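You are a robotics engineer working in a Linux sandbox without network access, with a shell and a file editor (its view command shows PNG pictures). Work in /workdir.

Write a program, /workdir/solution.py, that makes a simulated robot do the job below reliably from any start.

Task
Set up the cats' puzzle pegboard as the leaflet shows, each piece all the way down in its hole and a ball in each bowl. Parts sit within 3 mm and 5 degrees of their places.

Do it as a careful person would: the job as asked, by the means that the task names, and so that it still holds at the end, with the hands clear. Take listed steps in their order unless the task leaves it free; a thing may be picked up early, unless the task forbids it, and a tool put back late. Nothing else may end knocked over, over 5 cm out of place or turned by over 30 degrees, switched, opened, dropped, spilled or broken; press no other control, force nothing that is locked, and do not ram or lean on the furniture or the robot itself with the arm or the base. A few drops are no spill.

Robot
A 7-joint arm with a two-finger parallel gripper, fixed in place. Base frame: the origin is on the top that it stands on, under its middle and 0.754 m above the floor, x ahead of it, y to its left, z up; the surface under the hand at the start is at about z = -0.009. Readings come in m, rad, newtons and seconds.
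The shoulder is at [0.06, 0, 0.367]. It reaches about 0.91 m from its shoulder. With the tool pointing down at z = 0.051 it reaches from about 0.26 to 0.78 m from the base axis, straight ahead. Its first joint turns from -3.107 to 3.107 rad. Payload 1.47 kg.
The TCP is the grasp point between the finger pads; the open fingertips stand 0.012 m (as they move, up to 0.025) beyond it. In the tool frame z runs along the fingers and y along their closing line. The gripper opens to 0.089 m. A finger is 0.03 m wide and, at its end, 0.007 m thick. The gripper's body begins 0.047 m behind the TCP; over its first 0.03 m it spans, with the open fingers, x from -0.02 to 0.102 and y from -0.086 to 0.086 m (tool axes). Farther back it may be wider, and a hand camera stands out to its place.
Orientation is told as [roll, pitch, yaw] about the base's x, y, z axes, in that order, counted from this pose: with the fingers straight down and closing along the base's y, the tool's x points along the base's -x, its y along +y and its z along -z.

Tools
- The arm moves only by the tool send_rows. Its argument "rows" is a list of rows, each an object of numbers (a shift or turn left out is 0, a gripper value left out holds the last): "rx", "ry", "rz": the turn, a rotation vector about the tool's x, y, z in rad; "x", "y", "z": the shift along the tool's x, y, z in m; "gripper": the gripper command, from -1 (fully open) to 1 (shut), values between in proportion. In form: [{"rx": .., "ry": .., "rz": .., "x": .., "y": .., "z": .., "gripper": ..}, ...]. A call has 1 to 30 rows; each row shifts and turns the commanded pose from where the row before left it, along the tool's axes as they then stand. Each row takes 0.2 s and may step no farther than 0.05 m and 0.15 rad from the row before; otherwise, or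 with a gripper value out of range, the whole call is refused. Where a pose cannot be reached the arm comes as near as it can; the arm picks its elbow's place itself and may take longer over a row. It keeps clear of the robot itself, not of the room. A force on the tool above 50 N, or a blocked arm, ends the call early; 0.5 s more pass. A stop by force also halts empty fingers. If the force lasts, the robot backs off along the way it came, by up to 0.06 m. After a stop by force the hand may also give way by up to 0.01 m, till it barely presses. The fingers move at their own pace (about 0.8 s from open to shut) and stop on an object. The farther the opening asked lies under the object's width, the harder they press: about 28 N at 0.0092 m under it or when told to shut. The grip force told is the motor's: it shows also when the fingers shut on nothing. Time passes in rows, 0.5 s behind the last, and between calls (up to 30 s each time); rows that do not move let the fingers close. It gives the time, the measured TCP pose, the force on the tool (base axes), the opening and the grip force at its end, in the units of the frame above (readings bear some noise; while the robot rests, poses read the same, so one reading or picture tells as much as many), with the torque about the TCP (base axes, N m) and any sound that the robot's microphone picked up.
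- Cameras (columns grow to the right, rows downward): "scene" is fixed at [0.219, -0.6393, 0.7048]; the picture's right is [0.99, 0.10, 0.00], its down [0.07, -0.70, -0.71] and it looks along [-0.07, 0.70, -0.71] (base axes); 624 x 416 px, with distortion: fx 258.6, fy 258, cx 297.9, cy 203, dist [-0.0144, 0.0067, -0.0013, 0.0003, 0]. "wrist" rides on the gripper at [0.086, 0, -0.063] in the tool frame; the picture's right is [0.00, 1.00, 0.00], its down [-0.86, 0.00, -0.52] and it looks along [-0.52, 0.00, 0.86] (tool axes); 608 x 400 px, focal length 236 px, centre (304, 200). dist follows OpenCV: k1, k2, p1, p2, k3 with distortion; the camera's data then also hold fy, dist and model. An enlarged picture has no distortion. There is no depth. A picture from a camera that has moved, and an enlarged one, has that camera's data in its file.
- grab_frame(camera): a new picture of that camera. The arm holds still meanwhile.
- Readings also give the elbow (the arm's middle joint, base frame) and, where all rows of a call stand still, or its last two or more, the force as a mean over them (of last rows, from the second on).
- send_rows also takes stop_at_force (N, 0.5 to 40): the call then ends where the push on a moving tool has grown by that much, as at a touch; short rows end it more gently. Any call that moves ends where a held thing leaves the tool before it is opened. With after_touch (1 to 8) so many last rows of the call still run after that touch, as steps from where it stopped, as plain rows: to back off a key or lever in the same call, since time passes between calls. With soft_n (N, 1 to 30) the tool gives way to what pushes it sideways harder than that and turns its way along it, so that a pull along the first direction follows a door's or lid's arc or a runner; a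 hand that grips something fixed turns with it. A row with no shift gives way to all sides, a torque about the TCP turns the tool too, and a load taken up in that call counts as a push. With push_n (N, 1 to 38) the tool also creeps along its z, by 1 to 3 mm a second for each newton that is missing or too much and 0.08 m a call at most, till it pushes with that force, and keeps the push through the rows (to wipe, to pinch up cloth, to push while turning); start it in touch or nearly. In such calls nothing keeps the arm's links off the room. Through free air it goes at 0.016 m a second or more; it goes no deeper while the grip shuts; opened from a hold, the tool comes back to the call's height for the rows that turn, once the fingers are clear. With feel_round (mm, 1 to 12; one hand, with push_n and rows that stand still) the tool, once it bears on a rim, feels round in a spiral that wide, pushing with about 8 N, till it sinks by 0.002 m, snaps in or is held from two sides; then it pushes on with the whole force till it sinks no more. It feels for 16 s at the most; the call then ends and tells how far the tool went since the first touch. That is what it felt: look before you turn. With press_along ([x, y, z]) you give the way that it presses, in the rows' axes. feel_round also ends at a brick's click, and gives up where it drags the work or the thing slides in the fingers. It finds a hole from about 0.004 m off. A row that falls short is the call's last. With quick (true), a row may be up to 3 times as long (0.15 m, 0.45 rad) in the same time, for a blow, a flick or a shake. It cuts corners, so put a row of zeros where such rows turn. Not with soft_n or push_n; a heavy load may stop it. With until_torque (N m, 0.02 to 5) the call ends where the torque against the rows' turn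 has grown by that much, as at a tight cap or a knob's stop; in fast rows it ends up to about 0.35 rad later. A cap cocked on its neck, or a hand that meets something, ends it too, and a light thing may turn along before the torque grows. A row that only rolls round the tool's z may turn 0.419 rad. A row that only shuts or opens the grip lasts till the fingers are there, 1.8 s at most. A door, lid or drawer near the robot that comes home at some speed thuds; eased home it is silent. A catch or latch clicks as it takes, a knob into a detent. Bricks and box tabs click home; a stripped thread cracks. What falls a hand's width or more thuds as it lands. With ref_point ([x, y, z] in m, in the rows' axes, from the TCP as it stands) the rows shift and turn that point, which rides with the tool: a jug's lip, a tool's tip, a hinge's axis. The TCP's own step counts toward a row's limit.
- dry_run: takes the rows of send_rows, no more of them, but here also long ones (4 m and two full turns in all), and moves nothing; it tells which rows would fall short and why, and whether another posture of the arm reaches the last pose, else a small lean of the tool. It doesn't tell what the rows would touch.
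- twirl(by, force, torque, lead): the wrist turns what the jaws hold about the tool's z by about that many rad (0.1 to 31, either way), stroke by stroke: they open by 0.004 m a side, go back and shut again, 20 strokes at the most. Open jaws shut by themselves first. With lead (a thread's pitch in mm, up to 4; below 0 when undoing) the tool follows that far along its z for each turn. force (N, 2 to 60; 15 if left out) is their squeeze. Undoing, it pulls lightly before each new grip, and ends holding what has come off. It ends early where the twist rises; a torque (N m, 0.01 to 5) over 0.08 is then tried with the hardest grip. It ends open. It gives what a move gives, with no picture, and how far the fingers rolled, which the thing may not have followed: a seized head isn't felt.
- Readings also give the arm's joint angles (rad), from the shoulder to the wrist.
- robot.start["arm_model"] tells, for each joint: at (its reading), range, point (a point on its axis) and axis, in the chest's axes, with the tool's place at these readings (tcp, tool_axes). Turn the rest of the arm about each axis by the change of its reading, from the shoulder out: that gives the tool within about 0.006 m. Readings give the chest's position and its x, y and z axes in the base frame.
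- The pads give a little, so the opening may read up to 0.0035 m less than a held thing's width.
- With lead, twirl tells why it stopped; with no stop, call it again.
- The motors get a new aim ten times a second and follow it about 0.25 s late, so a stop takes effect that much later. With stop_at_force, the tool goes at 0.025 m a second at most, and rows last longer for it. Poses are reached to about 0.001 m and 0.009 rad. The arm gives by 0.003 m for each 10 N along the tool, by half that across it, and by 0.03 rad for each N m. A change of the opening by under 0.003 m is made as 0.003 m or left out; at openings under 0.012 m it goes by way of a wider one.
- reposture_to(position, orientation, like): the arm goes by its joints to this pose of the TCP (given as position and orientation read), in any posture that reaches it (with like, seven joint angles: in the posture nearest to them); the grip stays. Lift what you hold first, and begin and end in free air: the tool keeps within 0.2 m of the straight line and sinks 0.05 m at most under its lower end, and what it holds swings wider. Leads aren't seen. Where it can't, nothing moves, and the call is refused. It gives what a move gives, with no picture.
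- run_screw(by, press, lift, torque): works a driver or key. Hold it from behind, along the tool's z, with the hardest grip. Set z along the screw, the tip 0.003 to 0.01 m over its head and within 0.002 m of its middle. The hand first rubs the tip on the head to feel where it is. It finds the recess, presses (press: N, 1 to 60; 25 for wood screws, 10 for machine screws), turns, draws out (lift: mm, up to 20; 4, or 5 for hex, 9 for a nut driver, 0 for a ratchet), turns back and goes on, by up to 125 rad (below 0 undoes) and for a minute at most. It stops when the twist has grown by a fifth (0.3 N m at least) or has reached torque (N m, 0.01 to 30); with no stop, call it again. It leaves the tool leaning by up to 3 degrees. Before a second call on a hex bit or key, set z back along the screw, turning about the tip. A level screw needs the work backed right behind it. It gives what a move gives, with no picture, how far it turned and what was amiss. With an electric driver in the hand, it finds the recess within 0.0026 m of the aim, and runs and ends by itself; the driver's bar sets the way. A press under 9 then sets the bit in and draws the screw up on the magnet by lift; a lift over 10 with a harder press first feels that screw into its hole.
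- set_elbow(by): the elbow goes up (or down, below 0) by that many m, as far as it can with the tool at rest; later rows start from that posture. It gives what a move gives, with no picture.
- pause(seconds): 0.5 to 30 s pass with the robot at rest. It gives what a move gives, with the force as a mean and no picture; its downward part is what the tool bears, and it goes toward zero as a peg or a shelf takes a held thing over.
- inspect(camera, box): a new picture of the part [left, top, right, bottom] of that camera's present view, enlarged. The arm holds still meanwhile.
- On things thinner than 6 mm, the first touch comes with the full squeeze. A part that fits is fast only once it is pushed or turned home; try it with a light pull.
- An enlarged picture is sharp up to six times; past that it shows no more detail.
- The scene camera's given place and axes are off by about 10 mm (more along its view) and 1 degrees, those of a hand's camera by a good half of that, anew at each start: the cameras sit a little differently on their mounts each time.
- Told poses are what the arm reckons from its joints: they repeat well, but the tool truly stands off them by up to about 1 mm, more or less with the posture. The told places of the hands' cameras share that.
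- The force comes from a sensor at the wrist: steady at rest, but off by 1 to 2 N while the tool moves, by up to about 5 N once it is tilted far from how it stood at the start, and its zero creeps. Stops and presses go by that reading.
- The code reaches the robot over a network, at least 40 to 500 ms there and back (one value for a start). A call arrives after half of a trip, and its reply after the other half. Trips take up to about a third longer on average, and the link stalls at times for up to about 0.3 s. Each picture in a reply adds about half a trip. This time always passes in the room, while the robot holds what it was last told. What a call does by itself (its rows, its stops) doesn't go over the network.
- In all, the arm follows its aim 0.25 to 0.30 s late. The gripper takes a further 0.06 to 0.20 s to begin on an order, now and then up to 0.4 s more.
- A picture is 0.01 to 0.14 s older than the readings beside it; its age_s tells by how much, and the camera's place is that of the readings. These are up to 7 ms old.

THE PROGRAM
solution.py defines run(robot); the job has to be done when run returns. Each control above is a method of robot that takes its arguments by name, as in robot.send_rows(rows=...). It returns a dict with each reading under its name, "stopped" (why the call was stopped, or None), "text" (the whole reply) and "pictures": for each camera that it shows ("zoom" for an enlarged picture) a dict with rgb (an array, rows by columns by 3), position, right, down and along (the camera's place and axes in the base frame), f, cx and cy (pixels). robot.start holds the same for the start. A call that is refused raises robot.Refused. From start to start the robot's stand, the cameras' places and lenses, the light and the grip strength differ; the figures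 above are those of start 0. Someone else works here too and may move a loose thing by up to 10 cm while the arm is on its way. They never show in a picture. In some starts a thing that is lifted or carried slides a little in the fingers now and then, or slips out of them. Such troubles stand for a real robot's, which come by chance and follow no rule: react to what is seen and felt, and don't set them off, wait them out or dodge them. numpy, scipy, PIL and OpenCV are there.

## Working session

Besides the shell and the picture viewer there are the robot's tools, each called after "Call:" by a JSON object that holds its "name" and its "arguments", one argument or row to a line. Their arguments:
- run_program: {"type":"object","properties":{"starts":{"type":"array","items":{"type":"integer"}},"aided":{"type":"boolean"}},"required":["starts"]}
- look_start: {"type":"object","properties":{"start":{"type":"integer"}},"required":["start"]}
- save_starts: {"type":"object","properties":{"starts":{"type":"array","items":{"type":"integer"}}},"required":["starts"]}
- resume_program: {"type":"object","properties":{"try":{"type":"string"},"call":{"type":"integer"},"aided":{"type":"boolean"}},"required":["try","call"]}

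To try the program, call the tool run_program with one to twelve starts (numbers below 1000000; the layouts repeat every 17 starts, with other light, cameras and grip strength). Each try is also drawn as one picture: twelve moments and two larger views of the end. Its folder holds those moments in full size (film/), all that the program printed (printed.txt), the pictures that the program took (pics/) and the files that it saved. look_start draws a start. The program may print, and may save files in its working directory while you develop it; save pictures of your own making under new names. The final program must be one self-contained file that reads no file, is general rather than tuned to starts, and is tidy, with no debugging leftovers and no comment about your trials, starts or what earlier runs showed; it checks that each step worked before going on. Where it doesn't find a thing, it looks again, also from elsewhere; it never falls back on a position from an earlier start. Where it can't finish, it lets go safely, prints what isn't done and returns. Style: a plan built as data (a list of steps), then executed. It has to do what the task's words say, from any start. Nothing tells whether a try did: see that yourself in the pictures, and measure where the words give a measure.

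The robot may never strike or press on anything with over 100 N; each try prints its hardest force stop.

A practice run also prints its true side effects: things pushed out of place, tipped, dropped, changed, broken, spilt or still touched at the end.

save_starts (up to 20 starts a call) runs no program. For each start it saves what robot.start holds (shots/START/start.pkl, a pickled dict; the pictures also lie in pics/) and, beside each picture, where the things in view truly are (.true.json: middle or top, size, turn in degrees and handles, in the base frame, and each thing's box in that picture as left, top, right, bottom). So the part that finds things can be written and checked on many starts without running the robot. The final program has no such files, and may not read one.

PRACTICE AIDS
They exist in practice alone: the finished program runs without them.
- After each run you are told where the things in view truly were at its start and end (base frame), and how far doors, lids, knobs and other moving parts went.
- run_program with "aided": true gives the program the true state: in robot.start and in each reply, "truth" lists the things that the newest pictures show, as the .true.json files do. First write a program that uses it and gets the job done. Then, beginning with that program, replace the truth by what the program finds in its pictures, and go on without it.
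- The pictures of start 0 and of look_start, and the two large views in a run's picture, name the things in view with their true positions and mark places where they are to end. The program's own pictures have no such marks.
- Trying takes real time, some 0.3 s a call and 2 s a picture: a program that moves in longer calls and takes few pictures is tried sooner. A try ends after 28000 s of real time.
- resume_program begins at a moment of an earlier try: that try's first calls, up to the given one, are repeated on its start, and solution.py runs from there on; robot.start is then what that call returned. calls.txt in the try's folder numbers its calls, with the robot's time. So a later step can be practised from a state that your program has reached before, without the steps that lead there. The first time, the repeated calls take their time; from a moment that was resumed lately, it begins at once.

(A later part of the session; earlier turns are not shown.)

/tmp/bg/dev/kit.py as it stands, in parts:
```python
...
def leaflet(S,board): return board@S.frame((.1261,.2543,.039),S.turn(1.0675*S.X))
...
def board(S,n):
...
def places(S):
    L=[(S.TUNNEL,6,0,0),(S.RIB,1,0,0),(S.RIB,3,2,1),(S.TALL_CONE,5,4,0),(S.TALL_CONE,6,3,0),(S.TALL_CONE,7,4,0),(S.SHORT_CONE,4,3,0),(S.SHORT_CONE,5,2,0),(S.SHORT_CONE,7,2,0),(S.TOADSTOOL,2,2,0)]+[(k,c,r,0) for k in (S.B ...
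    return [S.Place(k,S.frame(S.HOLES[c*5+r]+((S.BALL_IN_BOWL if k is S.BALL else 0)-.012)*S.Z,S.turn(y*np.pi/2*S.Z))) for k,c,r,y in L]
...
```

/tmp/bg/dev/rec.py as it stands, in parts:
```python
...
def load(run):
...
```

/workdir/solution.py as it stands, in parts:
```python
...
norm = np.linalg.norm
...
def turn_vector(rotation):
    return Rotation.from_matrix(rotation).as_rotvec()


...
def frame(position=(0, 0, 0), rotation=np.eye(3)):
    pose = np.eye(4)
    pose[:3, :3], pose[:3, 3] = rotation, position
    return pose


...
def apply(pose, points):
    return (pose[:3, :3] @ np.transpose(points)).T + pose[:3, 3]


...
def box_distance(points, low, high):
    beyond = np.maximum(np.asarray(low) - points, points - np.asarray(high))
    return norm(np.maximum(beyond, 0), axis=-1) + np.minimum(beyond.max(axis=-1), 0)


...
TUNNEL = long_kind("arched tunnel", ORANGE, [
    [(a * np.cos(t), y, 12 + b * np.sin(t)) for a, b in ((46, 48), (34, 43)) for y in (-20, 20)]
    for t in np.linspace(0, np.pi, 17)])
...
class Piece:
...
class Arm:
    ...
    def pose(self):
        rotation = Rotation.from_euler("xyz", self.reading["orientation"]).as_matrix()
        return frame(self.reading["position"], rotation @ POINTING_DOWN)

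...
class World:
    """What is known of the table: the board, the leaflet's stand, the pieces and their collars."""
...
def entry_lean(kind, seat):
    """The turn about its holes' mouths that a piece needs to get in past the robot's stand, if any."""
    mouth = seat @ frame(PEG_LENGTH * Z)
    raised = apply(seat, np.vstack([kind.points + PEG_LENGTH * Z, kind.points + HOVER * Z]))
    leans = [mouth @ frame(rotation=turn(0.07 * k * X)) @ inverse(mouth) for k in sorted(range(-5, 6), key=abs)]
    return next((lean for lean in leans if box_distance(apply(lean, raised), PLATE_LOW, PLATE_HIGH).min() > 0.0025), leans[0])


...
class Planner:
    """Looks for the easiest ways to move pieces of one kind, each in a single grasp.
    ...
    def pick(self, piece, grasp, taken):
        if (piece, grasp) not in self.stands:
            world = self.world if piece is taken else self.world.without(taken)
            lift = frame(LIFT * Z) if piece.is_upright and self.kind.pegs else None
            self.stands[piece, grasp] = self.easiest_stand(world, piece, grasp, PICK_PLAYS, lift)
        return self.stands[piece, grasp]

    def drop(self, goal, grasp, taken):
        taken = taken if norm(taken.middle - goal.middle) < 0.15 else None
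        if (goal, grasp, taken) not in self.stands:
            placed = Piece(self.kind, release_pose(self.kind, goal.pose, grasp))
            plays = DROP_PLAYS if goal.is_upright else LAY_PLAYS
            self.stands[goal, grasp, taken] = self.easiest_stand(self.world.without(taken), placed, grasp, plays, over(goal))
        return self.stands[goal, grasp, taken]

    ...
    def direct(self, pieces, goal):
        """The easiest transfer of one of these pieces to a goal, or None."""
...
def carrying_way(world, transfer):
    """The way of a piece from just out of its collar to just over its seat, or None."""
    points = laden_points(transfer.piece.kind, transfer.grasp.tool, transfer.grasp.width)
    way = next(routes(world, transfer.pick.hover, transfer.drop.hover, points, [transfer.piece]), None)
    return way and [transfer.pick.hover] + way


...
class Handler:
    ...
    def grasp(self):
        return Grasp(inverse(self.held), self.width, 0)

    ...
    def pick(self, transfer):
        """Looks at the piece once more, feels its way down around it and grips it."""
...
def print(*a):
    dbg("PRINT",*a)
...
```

```bash
cd /workdir && cat > dev/poses.py <<'E'
import sys,os,pickle; sys.path[:0]=['.','dev']
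import solution as S, kit, numpy as np
G=[]
for n in sorted(map(int,os.listdir('shots'))):
    try: b=kit.board(S,n)
    except Exception as e: print(n,'?'); continue
    for g in G:
        if np.linalg.norm((g[0]-b)[:2,3])<.002 and abs(g[0][0,0]-b[0,0])<.01: g[1].append((n,b[2,3])); break
    else: G.append((b,[(n,b[2,3])]))
G.sort(key=lambda g:(g[1][0][0]%17,-len(g[1])))
pickle.dump(G,open('tmp/variants.pkl','wb'))
for b,L in G:
    b=b.copy(); b[2,3]=.024
    t=(b@kit.places(S)[0].pose); pts=S.apply(t,S.TUNNEL.points)
    print(L[0][0]%17,b[:2,3].round(3),round(np.arctan2(b[1,0],b[0,0]),2),'plate',round(1e3*S.box_distance(pts,S.PLATE_LOW,S.PLATE_HIGH).min()),round(1e3*S.box_distance(pts+.024*S.Z,S.PLATE_LOW,S.PLATE_HIGH).min()),' '.join(f'{n}:{z*1e3:.0f}' for n,z in L))
E
export OMP_NUM_THREADS=1 OPENBLAS_NUM_THREADS=1; python dev/poses.py
```

```text
0 [ 0.288 -0.091] -2.3 plate 1 -7 0:15 34:20 51:15 68:21 85:19 102:19 170:20 204:16 306:23 1003:18 500004:20
1 [ 0.165 -0.483] 2.45 plate 192 189 1:17 205:21 307:20 324:15 341:22 358:16 375:17 392:21
1 [ 0.292 -0.067] -2.26 plate 4 -5 171:24
2 [0.287 0.087] -1.64 plate 42 41 2:21 172:17 308:18 342:17 376:19
2 [ 0.28  -0.013] -1.64 plate 36 35 206:17 325:15 359:16 393:16
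3 [0.279 0.003] -1.58 plate 41 41 3:17 173:21 207:20 309:21 326:18 343:18 360:19 377:17 394:16
4 [ 0.472 -0.264] 3.05 plate 204 201 4:17 174:18 310:17 378:17
4 [ 0.418 -0.31 ] 3.05 plate 166 163 327:22 344:22 361:22
4 [0.275 0.019] -1.66 plate 28 26 208:24 395:24
5 [ 0.397 -0.308] 3.07 plate 147 143 5:21 311:21 396:20
5 [ 0.28  -0.002] -1.64 plate 35 34 175:19 209:19 345:18
5 [ 0.272 -0.134] -2.43 plate -1 -1 328:23 362:25
5 [0.287 0.098] -1.64 plate 42 40 379:22
6 [ 0.24  -0.136] -2.15 plate 18 6 6:16 176:19 210:15 312:17 329:17 346:21 380:17 397:15
6 [ 0.465 -0.185] -2.94 plate 170 166 363:24
7 [ 0.268 -0.053] -1.82 plate 10 10 177:21 211:24 313:15 330:15 347:18 364:24 381:23
7 [ 0.244 -0.15 ] -1.82 plate 63 55 7:18
8 [ 0.424 -0.319] 3.0 plate 178 175 8:18 212:24 331:16 348:22 365:18 382:19
8 [0.261 0.028] -1.72 plate 8 4 314:17
9 [ 0.237 -0.147] -2.16 plate 26 15 9:24 213:23 315:18 332:23 349:23 383:22
9 [ 0.293 -0.064] -2.16 plate 7 -3 366:16
10 [ 0.274 -0.071] -1.51 plate 47 42 10:16 214:23 316:16 333:20 350:18 367:18 384:19
11 [ 0.432 -0.309] 2.95 plate 185 182 11:20 300:21 317:20 334:19 351:18 385:19
11 [ 0.275 -0.019] -1.76 plate 17 16 215:17
11 [ 0.256 -0.117] -1.76 plate 41 32 368:16
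12 [ 0.275 -0.013] -1.69 plate 24 23 12:19 216:18 335:20 352:15 369:18 386:15
12 [ 0.263 -0.112] -1.69 plate 46 38 182:23 301:22
12 [0.287 0.086] -1.69 plate 36 34 318:17
13 [ 0.24  -0.122] -2.1 plate 13 0 200:20 302:15 319:19 336:19 370:15 387:17
13 [ 0.223 -0.441] 2.61 plate 161 158 13:16 183:23 217:21 353:16
14 [ 0.347 -0.356] 2.93 plate 140 136 184:22 201:21 218:18 303:22 320:23 337:20 354:21 371:18
14 [ 0.272 -0.045] -1.78 plate 15 15 14:17 388:15
15 [ 0.283 -0.131] -2.45 plate -1 -1 15:18 83:15 100:22 202:18 219:19 500019:17
15 [0.514 0.061] -2.45 plate 205 202 66:23 117:23 134:23 304:23
15 [ 0.461 -0.276] 3.05 plate 196 193 185:16
15 [0.284 0.008] -1.67 plate 36 34 1018:20
16 [ 0.237 -0.457] 2.6 plate 178 175 16:21 322:22 339:20
16 [ 0.253 -0.106] -2.11 plate 2 -7 203:24 305:23 373:23
16 [ 0.306 -0.44 ] 2.6 plate 186 182 356:15 390:18
```

```bash
cd /workdir && cat dev/why.py; cat > dev/simtun.py <<'E'
import os; os.environ['OPENBLAS_NUM_THREADS']='1'
import sys,time,itertools,pickle; sys.path[:0]=['.','dev']
import solution as S, kit, numpy as np, simplan
def world(b):
    w=S.World(b,kit.leaflet(S,b))
    for k,x,y in kit.kit(S):
        p=S.Piece(k,b@S.frame((x,y,-.016 if k is not S.BALL else 0.0005))); w.pieces.append(p)
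        w.collars+=[S.Piece(S.COLLAR,p.pose@S.frame(u*S.X)) for u in k.pegs]
    return w
def tun(b):
    w=world(b); pl=kit.places(S)[0]; seat=w.board@pl.pose
    g=S.Piece(S.TUNNEL,seat); tr=S.Planner(w,S.TUNNEL).direct([p for p in w.pieces if p.kind is S.TUNNEL],g)
    lean=S.norm(S.turn_vector(S.entry_lean(S.TUNNEL,seat)[:3,:3]))
    if tr is None: return f'NONE lean{lean:.2f}'
    return f'{tr.grasp.cost:.1f}+{tr.pick.cost:.1f}+{tr.drop.cost:.1f}@{np.degrees(np.arccos(-tr.pick.tool[2,2]*.999999)):.0f} lean{lean:.2f}'+('' if S.carrying_way(w,tr) else ' NOWAY')
if __name__=='__main__':
  for b,L in pickle.load(open('tmp/variants.pkl','rb')):
    nt=(b[:2,:2].T@b[:2,3]).round(3)
    if nt[1]>.29: print(L[0][0],nt,'far'); continue
    out=[]
    for z in (.015,.020,.025):
        b=b.copy(); b[2,3]=z; out.append(tun(b))
    print(L[0][0],nt,round(np.arctan2(b[1,0],b[0,0]),2),' | '.join(out),flush=True)
E
export OMP_NUM_THREADS=1 OPENBLAS_NUM_THREADS=1; time python dev/simtun.py
```

```text
"""why.py run:call:place : what stands in the way of each grasp"""
import sys; sys.path[:0]=['.','dev']
import solution as S, simcase, numpy as np
def why(w,piece,top=8):
    rows=[]; pl=S.Planner(w,piece.kind); G=S.grasps(piece.kind)
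    for gi,g in enumerate(G):
        if not pl.points_down(piece,g): continue
        for strain,tool in pl.tools(piece.pose,g):
            P=S.apply(tool,S.hand_points(round(g.width*1e3)+6))
            c=dict(ground=w.height_over_ground(P),plate=S.box_distance(P,S.PLATE_LOW,S.PLATE_HIGH).min(),leaf=S.box_distance(S.apply(S.inverse(w.leaflet),P),S.LEAFLET_LOW,S.LEAFLET_HIGH).min(),all=w.clearance(P,[piece]))
            rows.append((round(min(c.values())*1e3,1),gi,round(g.width,3),round(np.degrees(np.arccos(-tool[2,2]))),{k:round(float(v)*1e3,1) for k,v in c.items()}))
    for r in sorted(rows,key=lambda r:-r[0])[:top]: print(*r,'pick',bool(pl.pick(piece,G[r[1]],piece)))
    P=S.apply(piece.pose,piece.kind.points); print('own',w.clearance(P,[piece]),w.height_over_ground(P),'picks',[i for i,g in enumerate(G) if pl.pick(piece,g,piece)][:20],len(G))
if __name__=='__main__':
  for a in sys.argv[1:]:
    run,call,i=a.split(':'); n,w,piece,due=simcase.case(run,int(call),int(i)); print(a); why(w,piece,5)
0 [-0.124  0.275] -2.3 0.9+0.1+0.6@30 lean0.28 | 0.7+0.0+0.7@20 lean0.28 | 0.7+0.0+0.8@20 lean0.28
1 [-0.434  0.269] 2.45 0.0+0.0+0.0@0 lean0.00 | 0.0+0.0+0.0@0 lean0.00 | 0.0+0.0+0.0@0 lean0.00
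171 [-0.134  0.268] -2.26 0.9+0.1+0.4@30 lean0.35 | NONE lean0.00 | NONE lean0.00
2 [-0.106  0.281] -1.64 0.7+0.0+0.8@20 lean0.00 | 0.5+0.1+0.9@30 lean0.00 | 0.5+0.1+0.8@30 lean0.00
206 [-0.006  0.281] -1.64 0.3+0.0+0.5@10 lean0.00 | 0.3+0.0+0.2@10 lean0.00 | 0.2+0.0+0.2@10 lean0.00
3 [-0.006  0.279] -1.58 0.3+0.0+0.4@10 lean0.00 | 0.2+0.0+0.4@10 lean0.00 | 0.3+0.0+0.2@20 lean0.00
4 [-0.493  0.222] 3.05 0.0+0.0+0.0@0 lean0.00 | 0.0+0.0+0.0@0 lean0.00 | 0.0+0.0+0.0@0 lean0.00
327 [-0.443  0.272] 3.05 0.0+0.0+0.0@0 lean0.00 | 0.0+0.0+0.0@0 lean0.00 | 0.0+0.0+0.0@0 lean0.00
208 [-0.043  0.272] -1.66 4.1+0.2+1.8@45 lean0.00 | 0.8+0.0+1.0@20 lean0.00 | 0.6+0.0+0.9@20 lean0.00
5 [-0.417  0.279] 3.07 0.0+0.0+0.0@0 lean0.00 | 0.0+0.0+0.0@0 lean0.00 | 0.0+0.0+0.0@0 lean0.00
175 [-0.018  0.279] -1.64 0.3+0.0+0.7@10 lean0.00 | 0.3+0.0+0.4@10 lean0.00 | 0.2+0.0+0.4@10 lean0.00
328 [-0.117  0.279] -2.43 1.4+0.1+0.6@40 lean0.14 | 1.6+0.1+0.4@40 lean0.14 | 1.5+0.1+0.6@30 lean0.14
379 [-0.118  0.279] -1.64 0.5+0.0+0.7@20 lean0.00 | 0.6+0.0+0.4@20 lean0.00 | 0.6+0.0+0.4@20 lean0.00
6 [-0.018  0.275] -2.15 0.1+0.0+0.0@10 lean0.00 | 0.1+0.0+0.0@10 lean0.00 | 0.1+0.0+0.0@10 lean0.00
363 [-0.418  0.275] -2.94 0.0+0.0+0.0@0 lean0.00 | 0.0+0.0+0.0@0 lean0.00 | 0.0+0.0+0.0@0 lean0.00
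177 [-0.015  0.273] -1.82 0.6+0.0+0.0@10 lean0.00 | 0.5+0.0+0.2@10 lean0.00 | 0.6+0.0+0.0@10 lean0.00
7 [0.085 0.273] -1.82 0.0+0.0+0.0@0 lean0.00 | 0.0+0.0+0.0@0 lean0.00 | 0.0+0.0+0.0@0 lean0.00
8 [-0.466  0.254] 3.0 0.0+0.0+0.0@0 lean0.00 | 0.0+0.0+0.0@0 lean0.00 | 0.0+0.0+0.0@0 lean0.00
314 [-0.066  0.254] -1.72 NONE lean0.00 | NONE lean0.00 | NONE lean0.00
9 [-0.01   0.279] -2.16 0.0+0.0+0.0@0 lean0.00 | 0.0+0.0+0.0@0 lean0.00 | 0.0+0.0+0.1@0 lean0.00
366 [-0.11   0.279] -2.16 0.6+0.0+0.9@20 lean0.07 | 0.6+0.0+0.8@20 lean0.14 | 0.7+0.0+0.6@20 lean0.14
10 [0.089 0.268] -1.51 0.0+0.0+0.0@0 lean0.00 | 0.0+0.0+0.0@0 lean0.00 | 0.0+0.0+0.0@0 lean0.00
11 [-0.482  0.224] 2.95 0.0+0.0+0.0@0 lean0.00 | 0.0+0.0+0.0@0 lean0.00 | 0.0+0.0+0.0@0 lean0.00
215 [-0.032  0.273] -1.76 1.5+0.0+0.4@20 lean0.00 | 1.5+0.0+0.4@20 lean0.00 | 1.5+0.0+0.4@20 lean0.00
368 [0.068 0.273] -1.76 0.0+0.0+0.0@0 lean0.00 | 0.0+0.0+0.0@0 lean0.00 | 0.0+0.0+0.0@0 lean0.00
Still running in the background as job /tmp/bash_jobs.1000/e500aa9f0efd (pid 11061).
```

```bash
cd /workdir && ls runs/025_start171 runs/025_start171/film shots/314/pics; cat dev/show.py; cat dev/tail.py; grep -v "calibrate\|dry\|refused\|>>" runs/025_start171/log.txt | cut -c1-220 | head -40
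```

```text
runs/025_start171:
calls.txt
film
film.png
log.txt
pics
printed.txt
rec.pkl
solution.py

runs/025_start171/film:
00_0s.png
01_11s.png
02_27s.png
03_39s.png
04_55s.png
05_70s.png
06_143s.png
07_162s.png
08_180s.png
09_206s.png
10_313s.png
11_347s.png

shots/314/pics:
000_scene.json
000_scene.png
000_scene.true.json
000_wrist.json
000_wrist.png
000_wrist.true.json
"""show.py run call... : montage of the pictures taken at or right before these recorder call numbers"""
import sys; sys.path[:0]=['.','dev']
import rec,viz,cv2,glob
run=glob.glob('runs/'+sys.argv[1]+'*')[0]; sc=float(sys.argv[2]); start,calls=rec.load(run); ims=[]
for c in map(int,sys.argv[3:]):
    i=c-1
    while not(isinstance(calls[i][2],dict) and calls[i][2].get('pictures')): i-=1
    im=list(calls[i][2]['pictures'].values())[0]['rgb'][...,::-1].copy(); im=cv2.resize(im,None,fx=sc,fy=sc,interpolation=cv2.INTER_AREA); cv2.putText(im,str(i+1),(3,14),0,.5,(0,0,255),1); ims.append(im)
viz.sheet(ims,min(len(ims),int(3/sc)))


# ---- development recorder
import pickle as _pk, time as _tm, traceback as _tb
np.set_printoptions(suppress=True, linewidth=200)
_KNOWN={'time_s','position','orientation','wrist_force','wrist_torque','finger_gap','finger_force','joint angles','elbow',"joints allow a turn about the tool's z of",'chest position','chest axes','mean force'}
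_LOG=[]; _REC=[]
def dbg(*a):
    _LOG.append(f"[{len(_REC)}] "+" ".join(str(x) for x in a))
LAST=[0]
def versus_truth(kind,pose):
    m=apply(pose,kind.middle); T=[t for t in _ROBOT.truth or [] if t['name']==kind.name]
    tilt=np.degrees(np.arccos(min(1,pose[2,2])))*bool(kind.pegs)
    if not T: return f"@{m.round(4)} tilt {tilt:.0f}"
    t=min(T,key=lambda t:norm(t['centre']-m))
    return f"| err {((m-t['centre'])/MM).round(1)} tilt {tilt:.0f}/{t.get('tilt')}"
_print=print
def print(*a):
    dbg("PRINT",*a)
class _Rec:
    def __init__(s,r): s._r=r; s.start=r.start; s.Refused=r.Refused; s.truth=r.start.get('truth')
    def __getattr__(s,n):
        def f(**k):
            try: r=getattr(s._r,n)(**k)
            except s.Refused as e:
                _REC.append((n,k,'refused '+str(e))); raise
            _REC.append((n,k,r))
            if r.get('pictures'): s.truth=r.get('truth')
            if n in('send_rows','pause','reposture_to','set_elbow'):
                ex=[l[:110] for l in r['text'].split('\n') if l.split(':')[0] not in _KNOWN and 'changed by as much' not in l and 'so far' not in l]
                if ex: dbg('>>',r['time_s'],ex)
            return r
        return f
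_run=run
def run(robot):
    global _ROBOT
    t=_tm.time(); c=_tm.process_time(); _ROBOT=_Rec(robot)
    try: _run(_ROBOT)
    except Exception: dbg('CRASH',_tb.format_exc()); _print('CRASH')
    dbg('real',round(_tm.time()-t),'cpu',round(_tm.process_time()-c))
    open('log.txt','w').write('\n'.join(_LOG)+'\n')
    def slim(r):
        if isinstance(r,dict) and r.get('pictures'):
            r=dict(r); r['pictures']={k:{a:(int(b.astype(np.int64).sum()) if a=='rgb' else b) for a,b in v.items()} for k,v in r['pictures'].items()}
        return r
    _pk.dump((slim(robot.start),[(n,k,slim(r)) for n,k,r in _REC]),open('rec.pkl','wb'))
    _print('\n'.join([l[:160] for l in _LOG if 'PRINT' in l][-4:]))
[10] leaflet 16 473.304
[41] any paw bowl [(0.79, -0.83), (0.78, -0.81), (0.76, -0.75), (0.75, -0.81), (0.74, -0.5)]
[45] any paw bowl [(0.91, -0.9), (0.9, 1.0), (0.9, 1.0), (0.81, -0.6), (0.79, -0.84)]
[49] any paw bowl [(0.93, 1.0), (0.93, 1.0), (0.83, -0.59), (0.83, -0.81), (0.81, -0.88)]
[53] any paw bowl [(0.95, 1.0), (0.95, 1.0), (0.83, -0.3), (0.83, -0.25), (0.83, -0.81)]
[53] found paw bowl [0.92 0.91 0.88 0.67] | err [-1.  -0.2 -0.5] tilt 0/0
[56] transfer wavy rib cost [0.29 0.02 0.  ] pick [0.16 0.49 0.05 0.   0.   0.79] drop [0.23 0.24 0.06 0.   0.   0.72]
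[61] measure wavy rib 0.93 [ 0.9 -0.4  0. ] 0.002 h 0.4 | err [ 0.2  0.1 -0.2] tilt 0/0
[63] gripped 0.0184 0.0181 27.8 [-0.43  0.69  0.13] [-0.1 -0.1  0.2]
[68] sight [-0.3 -0.3 -0.4] [0.1 0.4 1.3] 0.94 | err [ 0.  -0.5 -0.8] tilt 0/0
[70]    at [ 0.2 -0.1 -0.1  0. ] [ 0.  -0.2  0.7]
[70]    at [ 0.2 -0.1 -0.1  0. ] [ 0.  -0.2  0.7]
[74] measure wavy rib 0.9 [0.2 0.1 0. ] 0.0 h -0.1 | err [-0.4 -0.6 -0.2] tilt 0/0
[74] rests [0.1 0.4 0. ] board [ 0.1 -0.3 -0. ]
[75] transfer wavy rib cost [0.38 0.06 0.01] pick [-1.23  0.38  0.06  0.14  0.11 -0.92] drop [-0.22  0.26  0.06  0.06  0.16 -0.36]
[80] measure wavy rib 0.92 [-0.  -0.3  0. ] 0.0 h -0.3 | err [-0.2  0.2 -0.2] tilt 0/0
[83] gripped 0.0184 0.0178 27.5 [ 1.29 -0.94 -0.37] [-0.3  0.4 -0.3]
[88] sight [-0.6 -1.2 -0.1] [-1.2  0.8  1.2] 0.94 | err [-1.3  0.5 -0.2] tilt 1/2
[90]    at [-0.5 -0.3 10.2  0. ] [-0.7  0.1 -0.4]
[93] sight [0.  0.7 0.4] [-0.5  0.1 -0.1] 0.94 | err [-1.1  0.1 -0.8] tilt 1/1
[93]    at [-0.1  0.   0.3  0. ] [-2.57  0.03  6.19]
[97] measure wavy rib 0.96 [0.1 0.  0. ] 0.002 h -0.5 | err [-1.3 -0.3 -0.2] tilt 0/0
[97] rests [ 0.1  0.1 -0.2] board [-0.  -0.   0.2]
[111] STOP Traceback (most recent call last):
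  File "solution.py", line 2162, in run
    job.carry_out(step)
    ~~~~~~~~~~~~~^^^^^^
  File "solution.py", line 2154, in carry_out
    raise Setback(f"the step '{step.title}' could not be finished")
<run_path>.Setback: the step 'tunnel and ribs' could not be finished

[111] PRINT Stopped: the step 'tunnel and ribs' could not be finished. Not done: arched tunnel at column 7, row 1; tall cone at column 6, row 5; tall cone at column 7, row 4; tall cone at column 8, row 5; short cone at c
[111] real 809 cpu 355
```

Call:
{"name": "look_start", "arguments": {
  "start": 314
}}

```text
time_s: 0.0
position: [0.5237, -0.1044, 0.2416]
orientation: [0.0, 0.0, -0.002]
wrist_force: [0.0, 0.0, 0.0]
wrist_torque: [0.0, 0.0, 0.0]
finger_gap: 0.0888
finger_force: 0.0
joint angles: [0.201, 0.136, -0.433, 2.152, 0.075, 0.867, 2.868]
elbow: [0.1489, -0.004, 0.6511]
chest position: [0.0, 0.0001, 0.3671]
chest axes: [[1.0, -0.0004, 0.0], [0.0004, 1.0, 0.0], [0.0, 0.0, 1.0]]
pictures: runs/031_start314/pics/000_scene.png, runs/031_start314/pics/000_wrist.png
```

View /workdir/runs/031_start314/pics/000_scene.png

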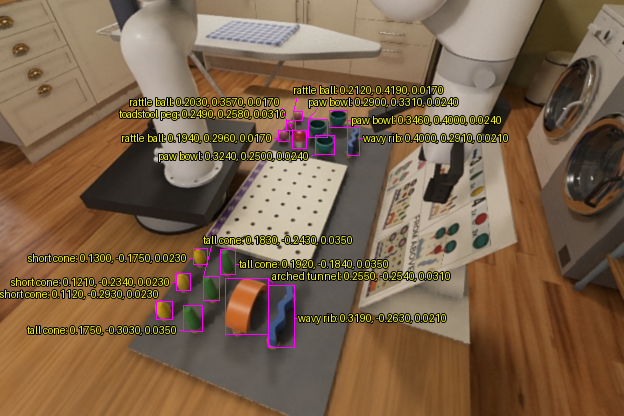

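View /workdir/runs/031_start314/pics/000_wrist.png

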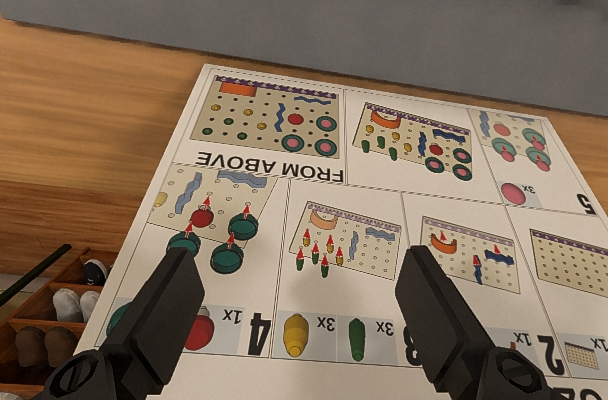

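```bash
cd /workdir && cat /tmp/bash_jobs.1000/e500aa9f0efd/stdout | tail -n +26; grep -l "board moved" runs/*/log.txt; grep -h "board moved" runs/*/log.txt | head -20; grep "rests\|transfer\|short\|PRINT" runs/025_start173/log.txt | cut -c1-150 | head -40; python - <<'E'
import json
j=json.load(open('/workdir/shots/173/pics/000_scene.true.json'))
T=j if isinstance(j,list) else j['things']
print(set(t['name'] for t in T)); print([k for k in j] if isinstance(j,dict) else '')
E
```

```text
5 [-0.417  0.279] 3.07 0.0+0.0+0.0@0 lean0.00 | 0.0+0.0+0.0@0 lean0.00 | 0.0+0.0+0.0@0 lean0.00
175 [-0.018  0.279] -1.64 0.3+0.0+0.7@10 lean0.00 | 0.3+0.0+0.4@10 lean0.00 | 0.2+0.0+0.4@10 lean0.00
328 [-0.117  0.279] -2.43 1.4+0.1+0.6@40 lean0.14 | 1.6+0.1+0.4@40 lean0.14 | 1.5+0.1+0.6@30 lean0.14
379 [-0.118  0.279] -1.64 0.5+0.0+0.7@20 lean0.00 | 0.6+0.0+0.4@20 lean0.00 | 0.6+0.0+0.4@20 lean0.00
6 [-0.018  0.275] -2.15 0.1+0.0+0.0@10 lean0.00 | 0.1+0.0+0.0@10 lean0.00 | 0.1+0.0+0.0@10 lean0.00
363 [-0.418  0.275] -2.94 0.0+0.0+0.0@0 lean0.00 | 0.0+0.0+0.0@0 lean0.00 | 0.0+0.0+0.0@0 lean0.00
177 [-0.015  0.273] -1.82 0.6+0.0+0.0@10 lean0.00 | 0.5+0.0+0.2@10 lean0.00 | 0.6+0.0+0.0@10 lean0.00
7 [0.085 0.273] -1.82 0.0+0.0+0.0@0 lean0.00 | 0.0+0.0+0.0@0 lean0.00 | 0.0+0.0+0.0@0 lean0.00
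8 [-0.466  0.254] 3.0 0.0+0.0+0.0@0 lean0.00 | 0.0+0.0+0.0@0 lean0.00 | 0.0+0.0+0.0@0 lean0.00
314 [-0.066  0.254] -1.72 NONE lean0.00 | NONE lean0.00 | NONE lean0.00
9 [-0.01   0.279] -2.16 0.0+0.0+0.0@0 lean0.00 | 0.0+0.0+0.0@0 lean0.00 | 0.0+0.0+0.1@0 lean0.00
366 [-0.11   0.279] -2.16 0.6+0.0+0.9@20 lean0.07 | 0.6+0.0+0.8@20 lean0.14 | 0.7+0.0+0.6@20 lean0.14
10 [0.089 0.268] -1.51 0.0+0.0+0.0@0 lean0.00 | 0.0+0.0+0.0@0 lean0.00 | 0.0+0.0+0.0@0 lean0.00
11 [-0.482  0.224] 2.95 0.0+0.0+0.0@0 lean0.00 | 0.0+0.0+0.0@0 lean0.00 | 0.0+0.0+0.0@0 lean0.00
215 [-0.032  0.273] -1.76 1.5+0.0+0.4@20 lean0.00 | 1.5+0.0+0.4@20 lean0.00 | 1.5+0.0+0.4@20 lean0.00
368 [0.068 0.273] -1.76 0.0+0.0+0.0@0 lean0.00 | 0.0+0.0+0.0@0 lean0.00 | 0.0+0.0+0.0@0 lean0.00
12 [-0.02   0.274] -1.69 1.2+0.0+0.4@20 lean0.00 | 0.5+0.0+1.2@10 lean0.00 | 0.5+0.0+0.6@20 lean0.00
182 [0.08  0.274] -1.69 0.0+0.0+0.0@0 lean0.00 | 0.0+0.0+0.0@0 lean0.00 | 0.0+0.0+0.0@0 lean0.00
318 [-0.12   0.274] -1.69 0.9+0.0+0.8@20 lean0.00 | 0.7+0.0+0.7@20 lean0.00 | 0.7+0.0+0.6@20 lean0.00
200 [-0.015  0.269] -2.1 0.1+0.0+0.0@10 lean0.00 | 0.1+0.0+0.0@10 lean0.14 | 0.1+0.0+0.1@10 lean0.28
13 [-0.415  0.269] 2.61 0.0+0.0+0.0@0 lean0.00 | 0.0+0.0+0.0@0 lean0.00 | 0.0+0.0+0.0@0 lean0.00
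184 [-0.413  0.275] 2.93 0.0+0.0+0.0@0 lean0.00 | 0.0+0.0+0.0@0 lean0.00 | 0.0+0.0+0.0@0 lean0.00
14 [-0.013  0.275] -1.78 0.6+0.0+0.1@10 lean0.00 | 0.6+0.0+0.1@10 lean0.00 | 0.6+0.0+0.1@10 lean0.00
runs/021_start2/log.txt
runs/021_start5/log.txt
runs/021_start85/log.txt
runs/024_start15/log.txt
runs/025_start173/log.txt
runs/025_start175/log.txt
[79] board moved [-2.7  1.   0. ] 0.001
[273] board moved [ 2.2 -0.   0. ] 0.002
[159] board moved [-0.2 -2.6  0. ] 0.01
[237] board moved [0.6 4.2 0. ] 0.02
[134] board moved [2.4 2.8 0. ] 0.028
[220] board moved [1.3 0.4 0. ] 0.009
[48] dry 22 would fall short: row 13 (row 13: the arm would meet the robot's body; short by 0.006 m and 0.035 rad; another posture of the arm reaches 
[74] transfer arched tunnel cost [0.19 0.02 0.34] pick [-0.84  0.38  0.08  0.12  0.13 -0.74] drop [-0.63  0.17  0.08  0.14  0.1  -0.96]
[90] >> 189.3 ["out of reach, approached as far as the arm can: row 3 (row 3: the arm would meet the robot's body; short by 0.", 'the tool went since 
[96] rests [-0.3  0.6 -0. ] board [-2.4  1.5  0. ]
[99] dry 29 would fall short: row 28 (row 28: the arm would meet the robot's body; short by 0.008 m and 0.0 rad; another posture of the arm reaches th
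[103] dry 29 would fall short: row 28 (row 28: the arm would meet the robot's body; short by 0.008 m and 0.0 rad; another posture of the arm reaches t
[105] transfer wavy rib cost [0.8  0.07 0.38] pick [-0.71  0.41  0.05 -0.33 -0.41 -0.69] drop [ 0.59  0.17  0.06  0.48 -0.21  1.16]
[126] rests [-5.2 -5.4 -0. ] board [5.2 5.4 0. ]
[127] dry 30 would fall short: row 30 (row 30: joint 6, 7 at its end (1 is at the shoulder); short by 0.004 m and 0.105 rad; another posture of the ar
[128] dry 30 would fall short: row 30 (row 30: joint 6, 7 at its end (1 is at the shoulder); short by 0.004 m and 0.105 rad; another posture of the ar
[129] dry 30 would fall short: row 30 (row 30: joint 6, 7 at its end (1 is at the shoulder); short by 0.004 m and 0.105 rad; another posture of the ar
[130] dry 30 would fall short: row 30 (row 30: joint 6, 7 at its end (1 is at the shoulder); short by 0.004 m and 0.105 rad; another posture of the ar
[139] dry 16 would fall short: row 15, 16 (row 15: joint 6, 7 at its end (1 is at the shoulder); short by 0.014 m and 0.279 rad; another posture of th
[140] dry 16 would fall short: row 15, 16 (row 15: joint 6, 7 at its end (1 is at the shoulder); short by 0.014 m and 0.279 rad; another posture of th
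[141] dry 16 would fall short: row 15, 16 (row 15: joint 6, 7 at its end (1 is at the shoulder); short by 0.016 m and 0.279 rad; another posture of th
[142] dry 16 would fall short: row 15, 16 (row 15: joint 6, 7 at its end (1 is at the shoulder); short by 0.013 m and 0.279 rad; another posture of th
[143] dry 18 would fall short: row 15, 16, 17, 18 (row 15: joint 6, 7 at its end (1 is at the shoulder); short by 0.013 m and 0.279 rad; another postu
[144] dry 18 would fall short: row 15, 16, 17, 18 (row 15: joint 6, 7 at its end (1 is at the shoulder); short by 0.013 m and 0.279 rad; another postu
[145] dry 18 would fall short: row 15, 16, 17, 18 (row 15: joint 6, 7 at its end (1 is at the shoulder); short by 0.014 m and 0.279 rad; another postu
[146] dry 18 would fall short: row 15, 16, 17, 18 (row 15: joint 6, 7 at its end (1 is at the shoulder); short by 0.012 m and 0.279 rad; another postu
[147] dry 28 would fall short: row 26, 27, 28 (row 26: joint 6, 7 at its end (1 is at the shoulder); short by 0.003 m and 0.052 rad; another posture o
[148] dry 28 would fall short: row 26, 27, 28 (row 26: joint 6, 7 at its end (1 is at the shoulder); short by 0.004 m and 0.052 rad; another posture o
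[149] dry 28 would fall short: row 26, 27, 28 (row 26: joint 6, 7 at its end (1 is at the shoulder); short by 0.004 m and 0.052 rad; another posture o
[150] dry 28 would fall short: row 26, 27, 28 (row 26: joint 6, 7 at its end (1 is at the shoulder); short by 0.003 m and 0.052 rad; another posture o
[151] dry 27 would fall short: row 26 (row 26: joint 6, 7 at its end (1 is at the shoulder); short by 0.006 m and 0.087 rad; another posture of the ar
[152] dry 27 would fall short: row 26 (row 26: joint 6, 7 at its end (1 is at the shoulder); short by 0.006 m and 0.087 rad; another posture of the ar
[153] dry 27 would fall short: row 26 (row 26: joint 6, 7 at its end (1 is at the shoulder); short by 0.007 m and 0.087 rad; another posture of the ar
[154] dry 27 would fall short: row 26 (row 26: joint 6, 7 at its end (1 is at the shoulder); short by 0.006 m and 0.087 rad; another posture of the ar
[155] dry 29 would fall short: row 27, 28 (row 27: joint 6, 7 at its end (1 is at the shoulder); short by 0.007 m and 0.105 rad; another posture of th
[156] dry 29 would fall short: row 27, 28 (row 27: joint 6, 7 at its end (1 is at the shoulder); short by 0.007 m and 0.105 rad; another posture of th
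[157] dry 29 would fall short: row 27, 28 (row 27: joint 6, 7 at its end (1 is at the shoulder); short by 0.008 m and 0.105 rad; another posture of th
[158] dry 29 would fall short: row 27, 28 (row 27: joint 6, 7 at its end (1 is at the shoulder); short by 0.01 m and 0.105 rad; another posture of the
[173] transfer wavy rib cost [0.29 0.02 0.  ] pick [0.73 0.43 0.05 0.   0.   0.9 ] drop [ 0.11  0.23  0.05  0.    0.   -0.08]
[191] rests [0.4 0.  0.2] board [ 0.   0.2 -0.2]
[198] transfer tall cone cost [0.35 0.07 0.  ] pick [-1.    0.33  0.05  0.    0.    0.  ] drop [-0.19  0.31  0.05  0.    0.    0.  ]
[219] rests [-0.1  0.3  0. ] board [-0.2  0.  -0. ]
[220] transfer tall cone cost [0.35 0.07 0.  ] pick [-0.88  0.28  0.05  0.    0.    0.26] drop [-0.36  0.28  0.05  0.    0.    0.26]
[241] rests [0.1 0.1 0.1] board [-0.1  0.1 -0.1]
[242] transfer tall cone cost [0.35 0.07 0.  ] pick [-1.08  0.38  0.05  0.    0.   -0.26] drop [-0.44  0.33  0.05  0.    0.    0.  ]
[263] rests [ 0.1 -0.3  0.1] board [ 0.1 -0.  -0.1]
{'toadstool peg', 'rattle ball', 'wavy rib', 'tall cone', 'arched tunnel', 'paw bowl', 'short cone'}
['time_s', 'things']
```

```bash
cd /workdir && awk -F'[][]' '$2>=74 && $2<=135' runs/025_start173/log.txt | grep -v "calibrate\|\] dry\|refused" | cut -c1-330; cat dev/moves.py; python dev/moves.py 025_start173 84 94; python dev/moves.py 025_start173 112 126
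```

```text
[74] transfer arched tunnel cost [0.19 0.02 0.34] pick [-0.84  0.38  0.08  0.12  0.13 -0.74] drop [-0.63  0.17  0.08  0.14  0.1  -0.96]
[79] measure arched tunnel 0.97 [-0.   0.5 -0. ] 0.001 h -0.3 | err [-0.2  0.2  0.1] tilt 0/0
[82] gripped 0.04 0.04 28.4 [-0.35 -0.17 -0.21] [ 0.3 -0.2 -0.7]
[87] sight [ 0.1  0.3 -1.1] [ 0.2  0.6 -0. ] 0.93 | err [ 0.3  1.  -0.9] tilt 1/0
[89]    at [-0.6  0.4 10.2  0. ] [-0.1  0.  -0.4]
[90] >> 189.3 ["out of reach, approached as far as the arm can: row 3 (row 3: the arm would meet the robot's body; short by 0.", 'the tool went since the first touch: [-0.0025, 0.0016, -0.0092]']
[92] sight [ 1.6 -0.   6.5] [ 0.   3.2 -0.3] 0.59 | err [ 0.1 -1.6 -3. ] tilt 4/0
[92] sight [-0.4  0.1  8.9] [-0.7  2.5 -0.7] 0.98 | err [ 0.2  0.4 -0.6] tilt 3/0
[92]    at [ 0.4  2.1 -0.4  0. ] [-0.26 -1.06  6.94]
[96] measure arched tunnel 0.99 [-2.7  2.1  0. ] 0.006 h -1.0 | err [-0.3  0.7  0.1] tilt 0/0
[96] rests [-0.3  0.6 -0. ] board [-2.4  1.5  0. ]
[105] transfer wavy rib cost [0.8  0.07 0.38] pick [-0.71  0.41  0.05 -0.33 -0.41 -0.69] drop [ 0.59  0.17  0.06  0.48 -0.21  1.16]
[110] measure wavy rib 0.93 [ 0.4 -0.3  0. ] 0.004 h 0.8 | err [ 0.1 -0.2 -0.1] tilt 0/0
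[112] gripped 0.0166 0.0162 27.8 [ 0.65 -0.88  1.41] [-1.  -0.5  0.5]
[118] sight [-0.2 -0.  -0.6] [0.5 0.5 1.6] 0.84 | err [-0.4 -0.4 -0.7] tilt 1/1
[122]    at [0.4 0.1 0.2 0. ] [-0.8 -0.6  0.1]
[122]    at [0.4 0.1 0.2 0. ] [-0.8 -0.6  0.1]
[126] measure wavy rib 0.53 [-0.1 -1.9 -1.5] 0.215 h -7.9 | err [-2.7 -3.9 -2. ] tilt 12/0
[126] forget wavy rib [0.201 0.104 0.029]
[126] rests [-5.2 -5.4 -0. ] board [5.2 5.4 0. ]
[134] board moved [2.4 2.8 0. ] 0.028
"""moves.py run from to : the motions of a try"""
import pickle,sys,numpy as np
np.set_printoptions(suppress=True,precision=4,linewidth=200)
s,R=pickle.load(open(f'runs/{sys.argv[1]}/rec.pkl','rb'))
for i in range(int(sys.argv[2])-1,int(sys.argv[3])):
    n,k,r=R[i]
    if n in('send_rows',):
        rows=k['rows']; tot=np.sum([[x.get(a,0) for a in('x','y','z','rx','ry','rz')] for x in rows],axis=0)
        print(i+1,len(rows),(tot*[1e3,1e3,1e3,1,1,1]).round(2).tolist(),*[f'{a[:4]}={b}' for a,b in k.items() if a not in('rows','press_along')],r['position'],r['finger_gap'],r['wrist_force'],(r['stopped'] or '')[:40], r['joint angles'] if len(sys.argv)>4 else '')
    elif isinstance(r,dict) and r.get('truth') and n=='grab_frame': print(i+1,'   T',[(t['centre'],t.get('tilt')) for t in r['truth'] if 'tunnel' in t['name']])
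85 21 [-178.68, 115.3, 20.96, 0.0, -0.0, 0.0] [0.1978, -0.0998, 0.1037] 0.04 [-0.3, -0.1, -0.5]  
86    T [([0.198, -0.097, 0.064], 0)]
88 2 [0.74, 0.17, 8.35, -0.0, 0.01, 0.0] stop=6 [0.1978, -0.1002, 0.0955] 0.04 [-0.1, 0.3, -0.3]  
89 12 [2.72, -0.06, 16.37, 0.0, 0.0, 0.0] stop=5 [0.1974, -0.0997, 0.0901] 0.04 [-0.1, 0.0, -0.4] stopped in row 6: the force on the tool  
90 3 [0.0, 0.0, 0.0, 0.0, 0.0, 0.0] push=8 feel=2 [0.1953, -0.0984, 0.0701] 0.0396 [-0.1, -3.6, 2.6]  
91    T [([0.196, -0.095, 0.039], 0)]
93 4 [0.0, 0.0, 0.0, 0.0, 0.0, 0.0] [0.1954, -0.0983, 0.0701] 0.0448 [0.0, -0.4, 0.2]  
94 4 [-3.93, -0.37, -46.1, 0.0, 0.0, 0.0] [0.1954, -0.1023, 0.1149] 0.0448 [-0.4, -0.2, -0.5]  
112 4 [0.0, 0.0, 0.0, 0.0, 0.0, 0.0] [0.3742, -0.2715, 0.0552] 0.0166 [0.9, -1.5, 1.8]  
113 5 [9.0, -0.0, -15.59, 0.0, 0.0, 0.0] stop=15 [0.374, -0.2704, 0.0724] 0.0166 [0.8, -0.1, 0.0]  
115 30 [-113.08, -289.46, -82.18, 1.09, -0.06, -2.63] [0.2431, 0.0818, 0.1025] 0.0166 [-0.3, -0.2, -0.2]  
116 5 [3.4, -42.03, 24.6, 0.11, 0.06, -0.28] [0.2029, 0.095, 0.0822] 0.0166 [-0.2, -0.5, 0.0]  
117    T [([0.196, -0.095, 0.039], 0)]
119 2 [-2.1, -1.31, 7.5, -0.03, 0.01, 0.03] stop=6 [0.2016, 0.0969, 0.0749] 0.0166 [-0.3, -0.4, 0.1]  
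120 1 [0.03, -0.71, 0.16, 0.0, 0.0, 0.0] stop=6 [0.2003, 0.0961, 0.0749] 0.0166 [-0.3, -0.5, -0.3]  
121 1 [0.52, 0.41, 0.45, 0.0, 0.0, 0.0] stop=6 [0.2007, 0.0974, 0.0751] 0.0166 [-0.4, -0.3, -0.4]  
122 11 [-8.3, -0.17, 14.11, 0.0, 0.0, 0.0] stop=5 [0.2011, 0.0971, 0.0599] 0.0166 [-0.8, -0.6, 0.1] stopped in row 11: the force on the tool 
123 4 [0.0, 0.0, 0.0, 0.0, 0.0, 0.0] [0.2011, 0.0971, 0.0599] 0.0215 [-0.4, -0.4, -0.3]  
124 8 [52.73, 54.48, -37.64, 0.0, 0.0, 0.0] [0.2511, 0.1309, 0.1192] 0.0215 [-0.4, -0.4, -0.2]  
125    T [([0.198, -0.091, 0.039], 0)]
```

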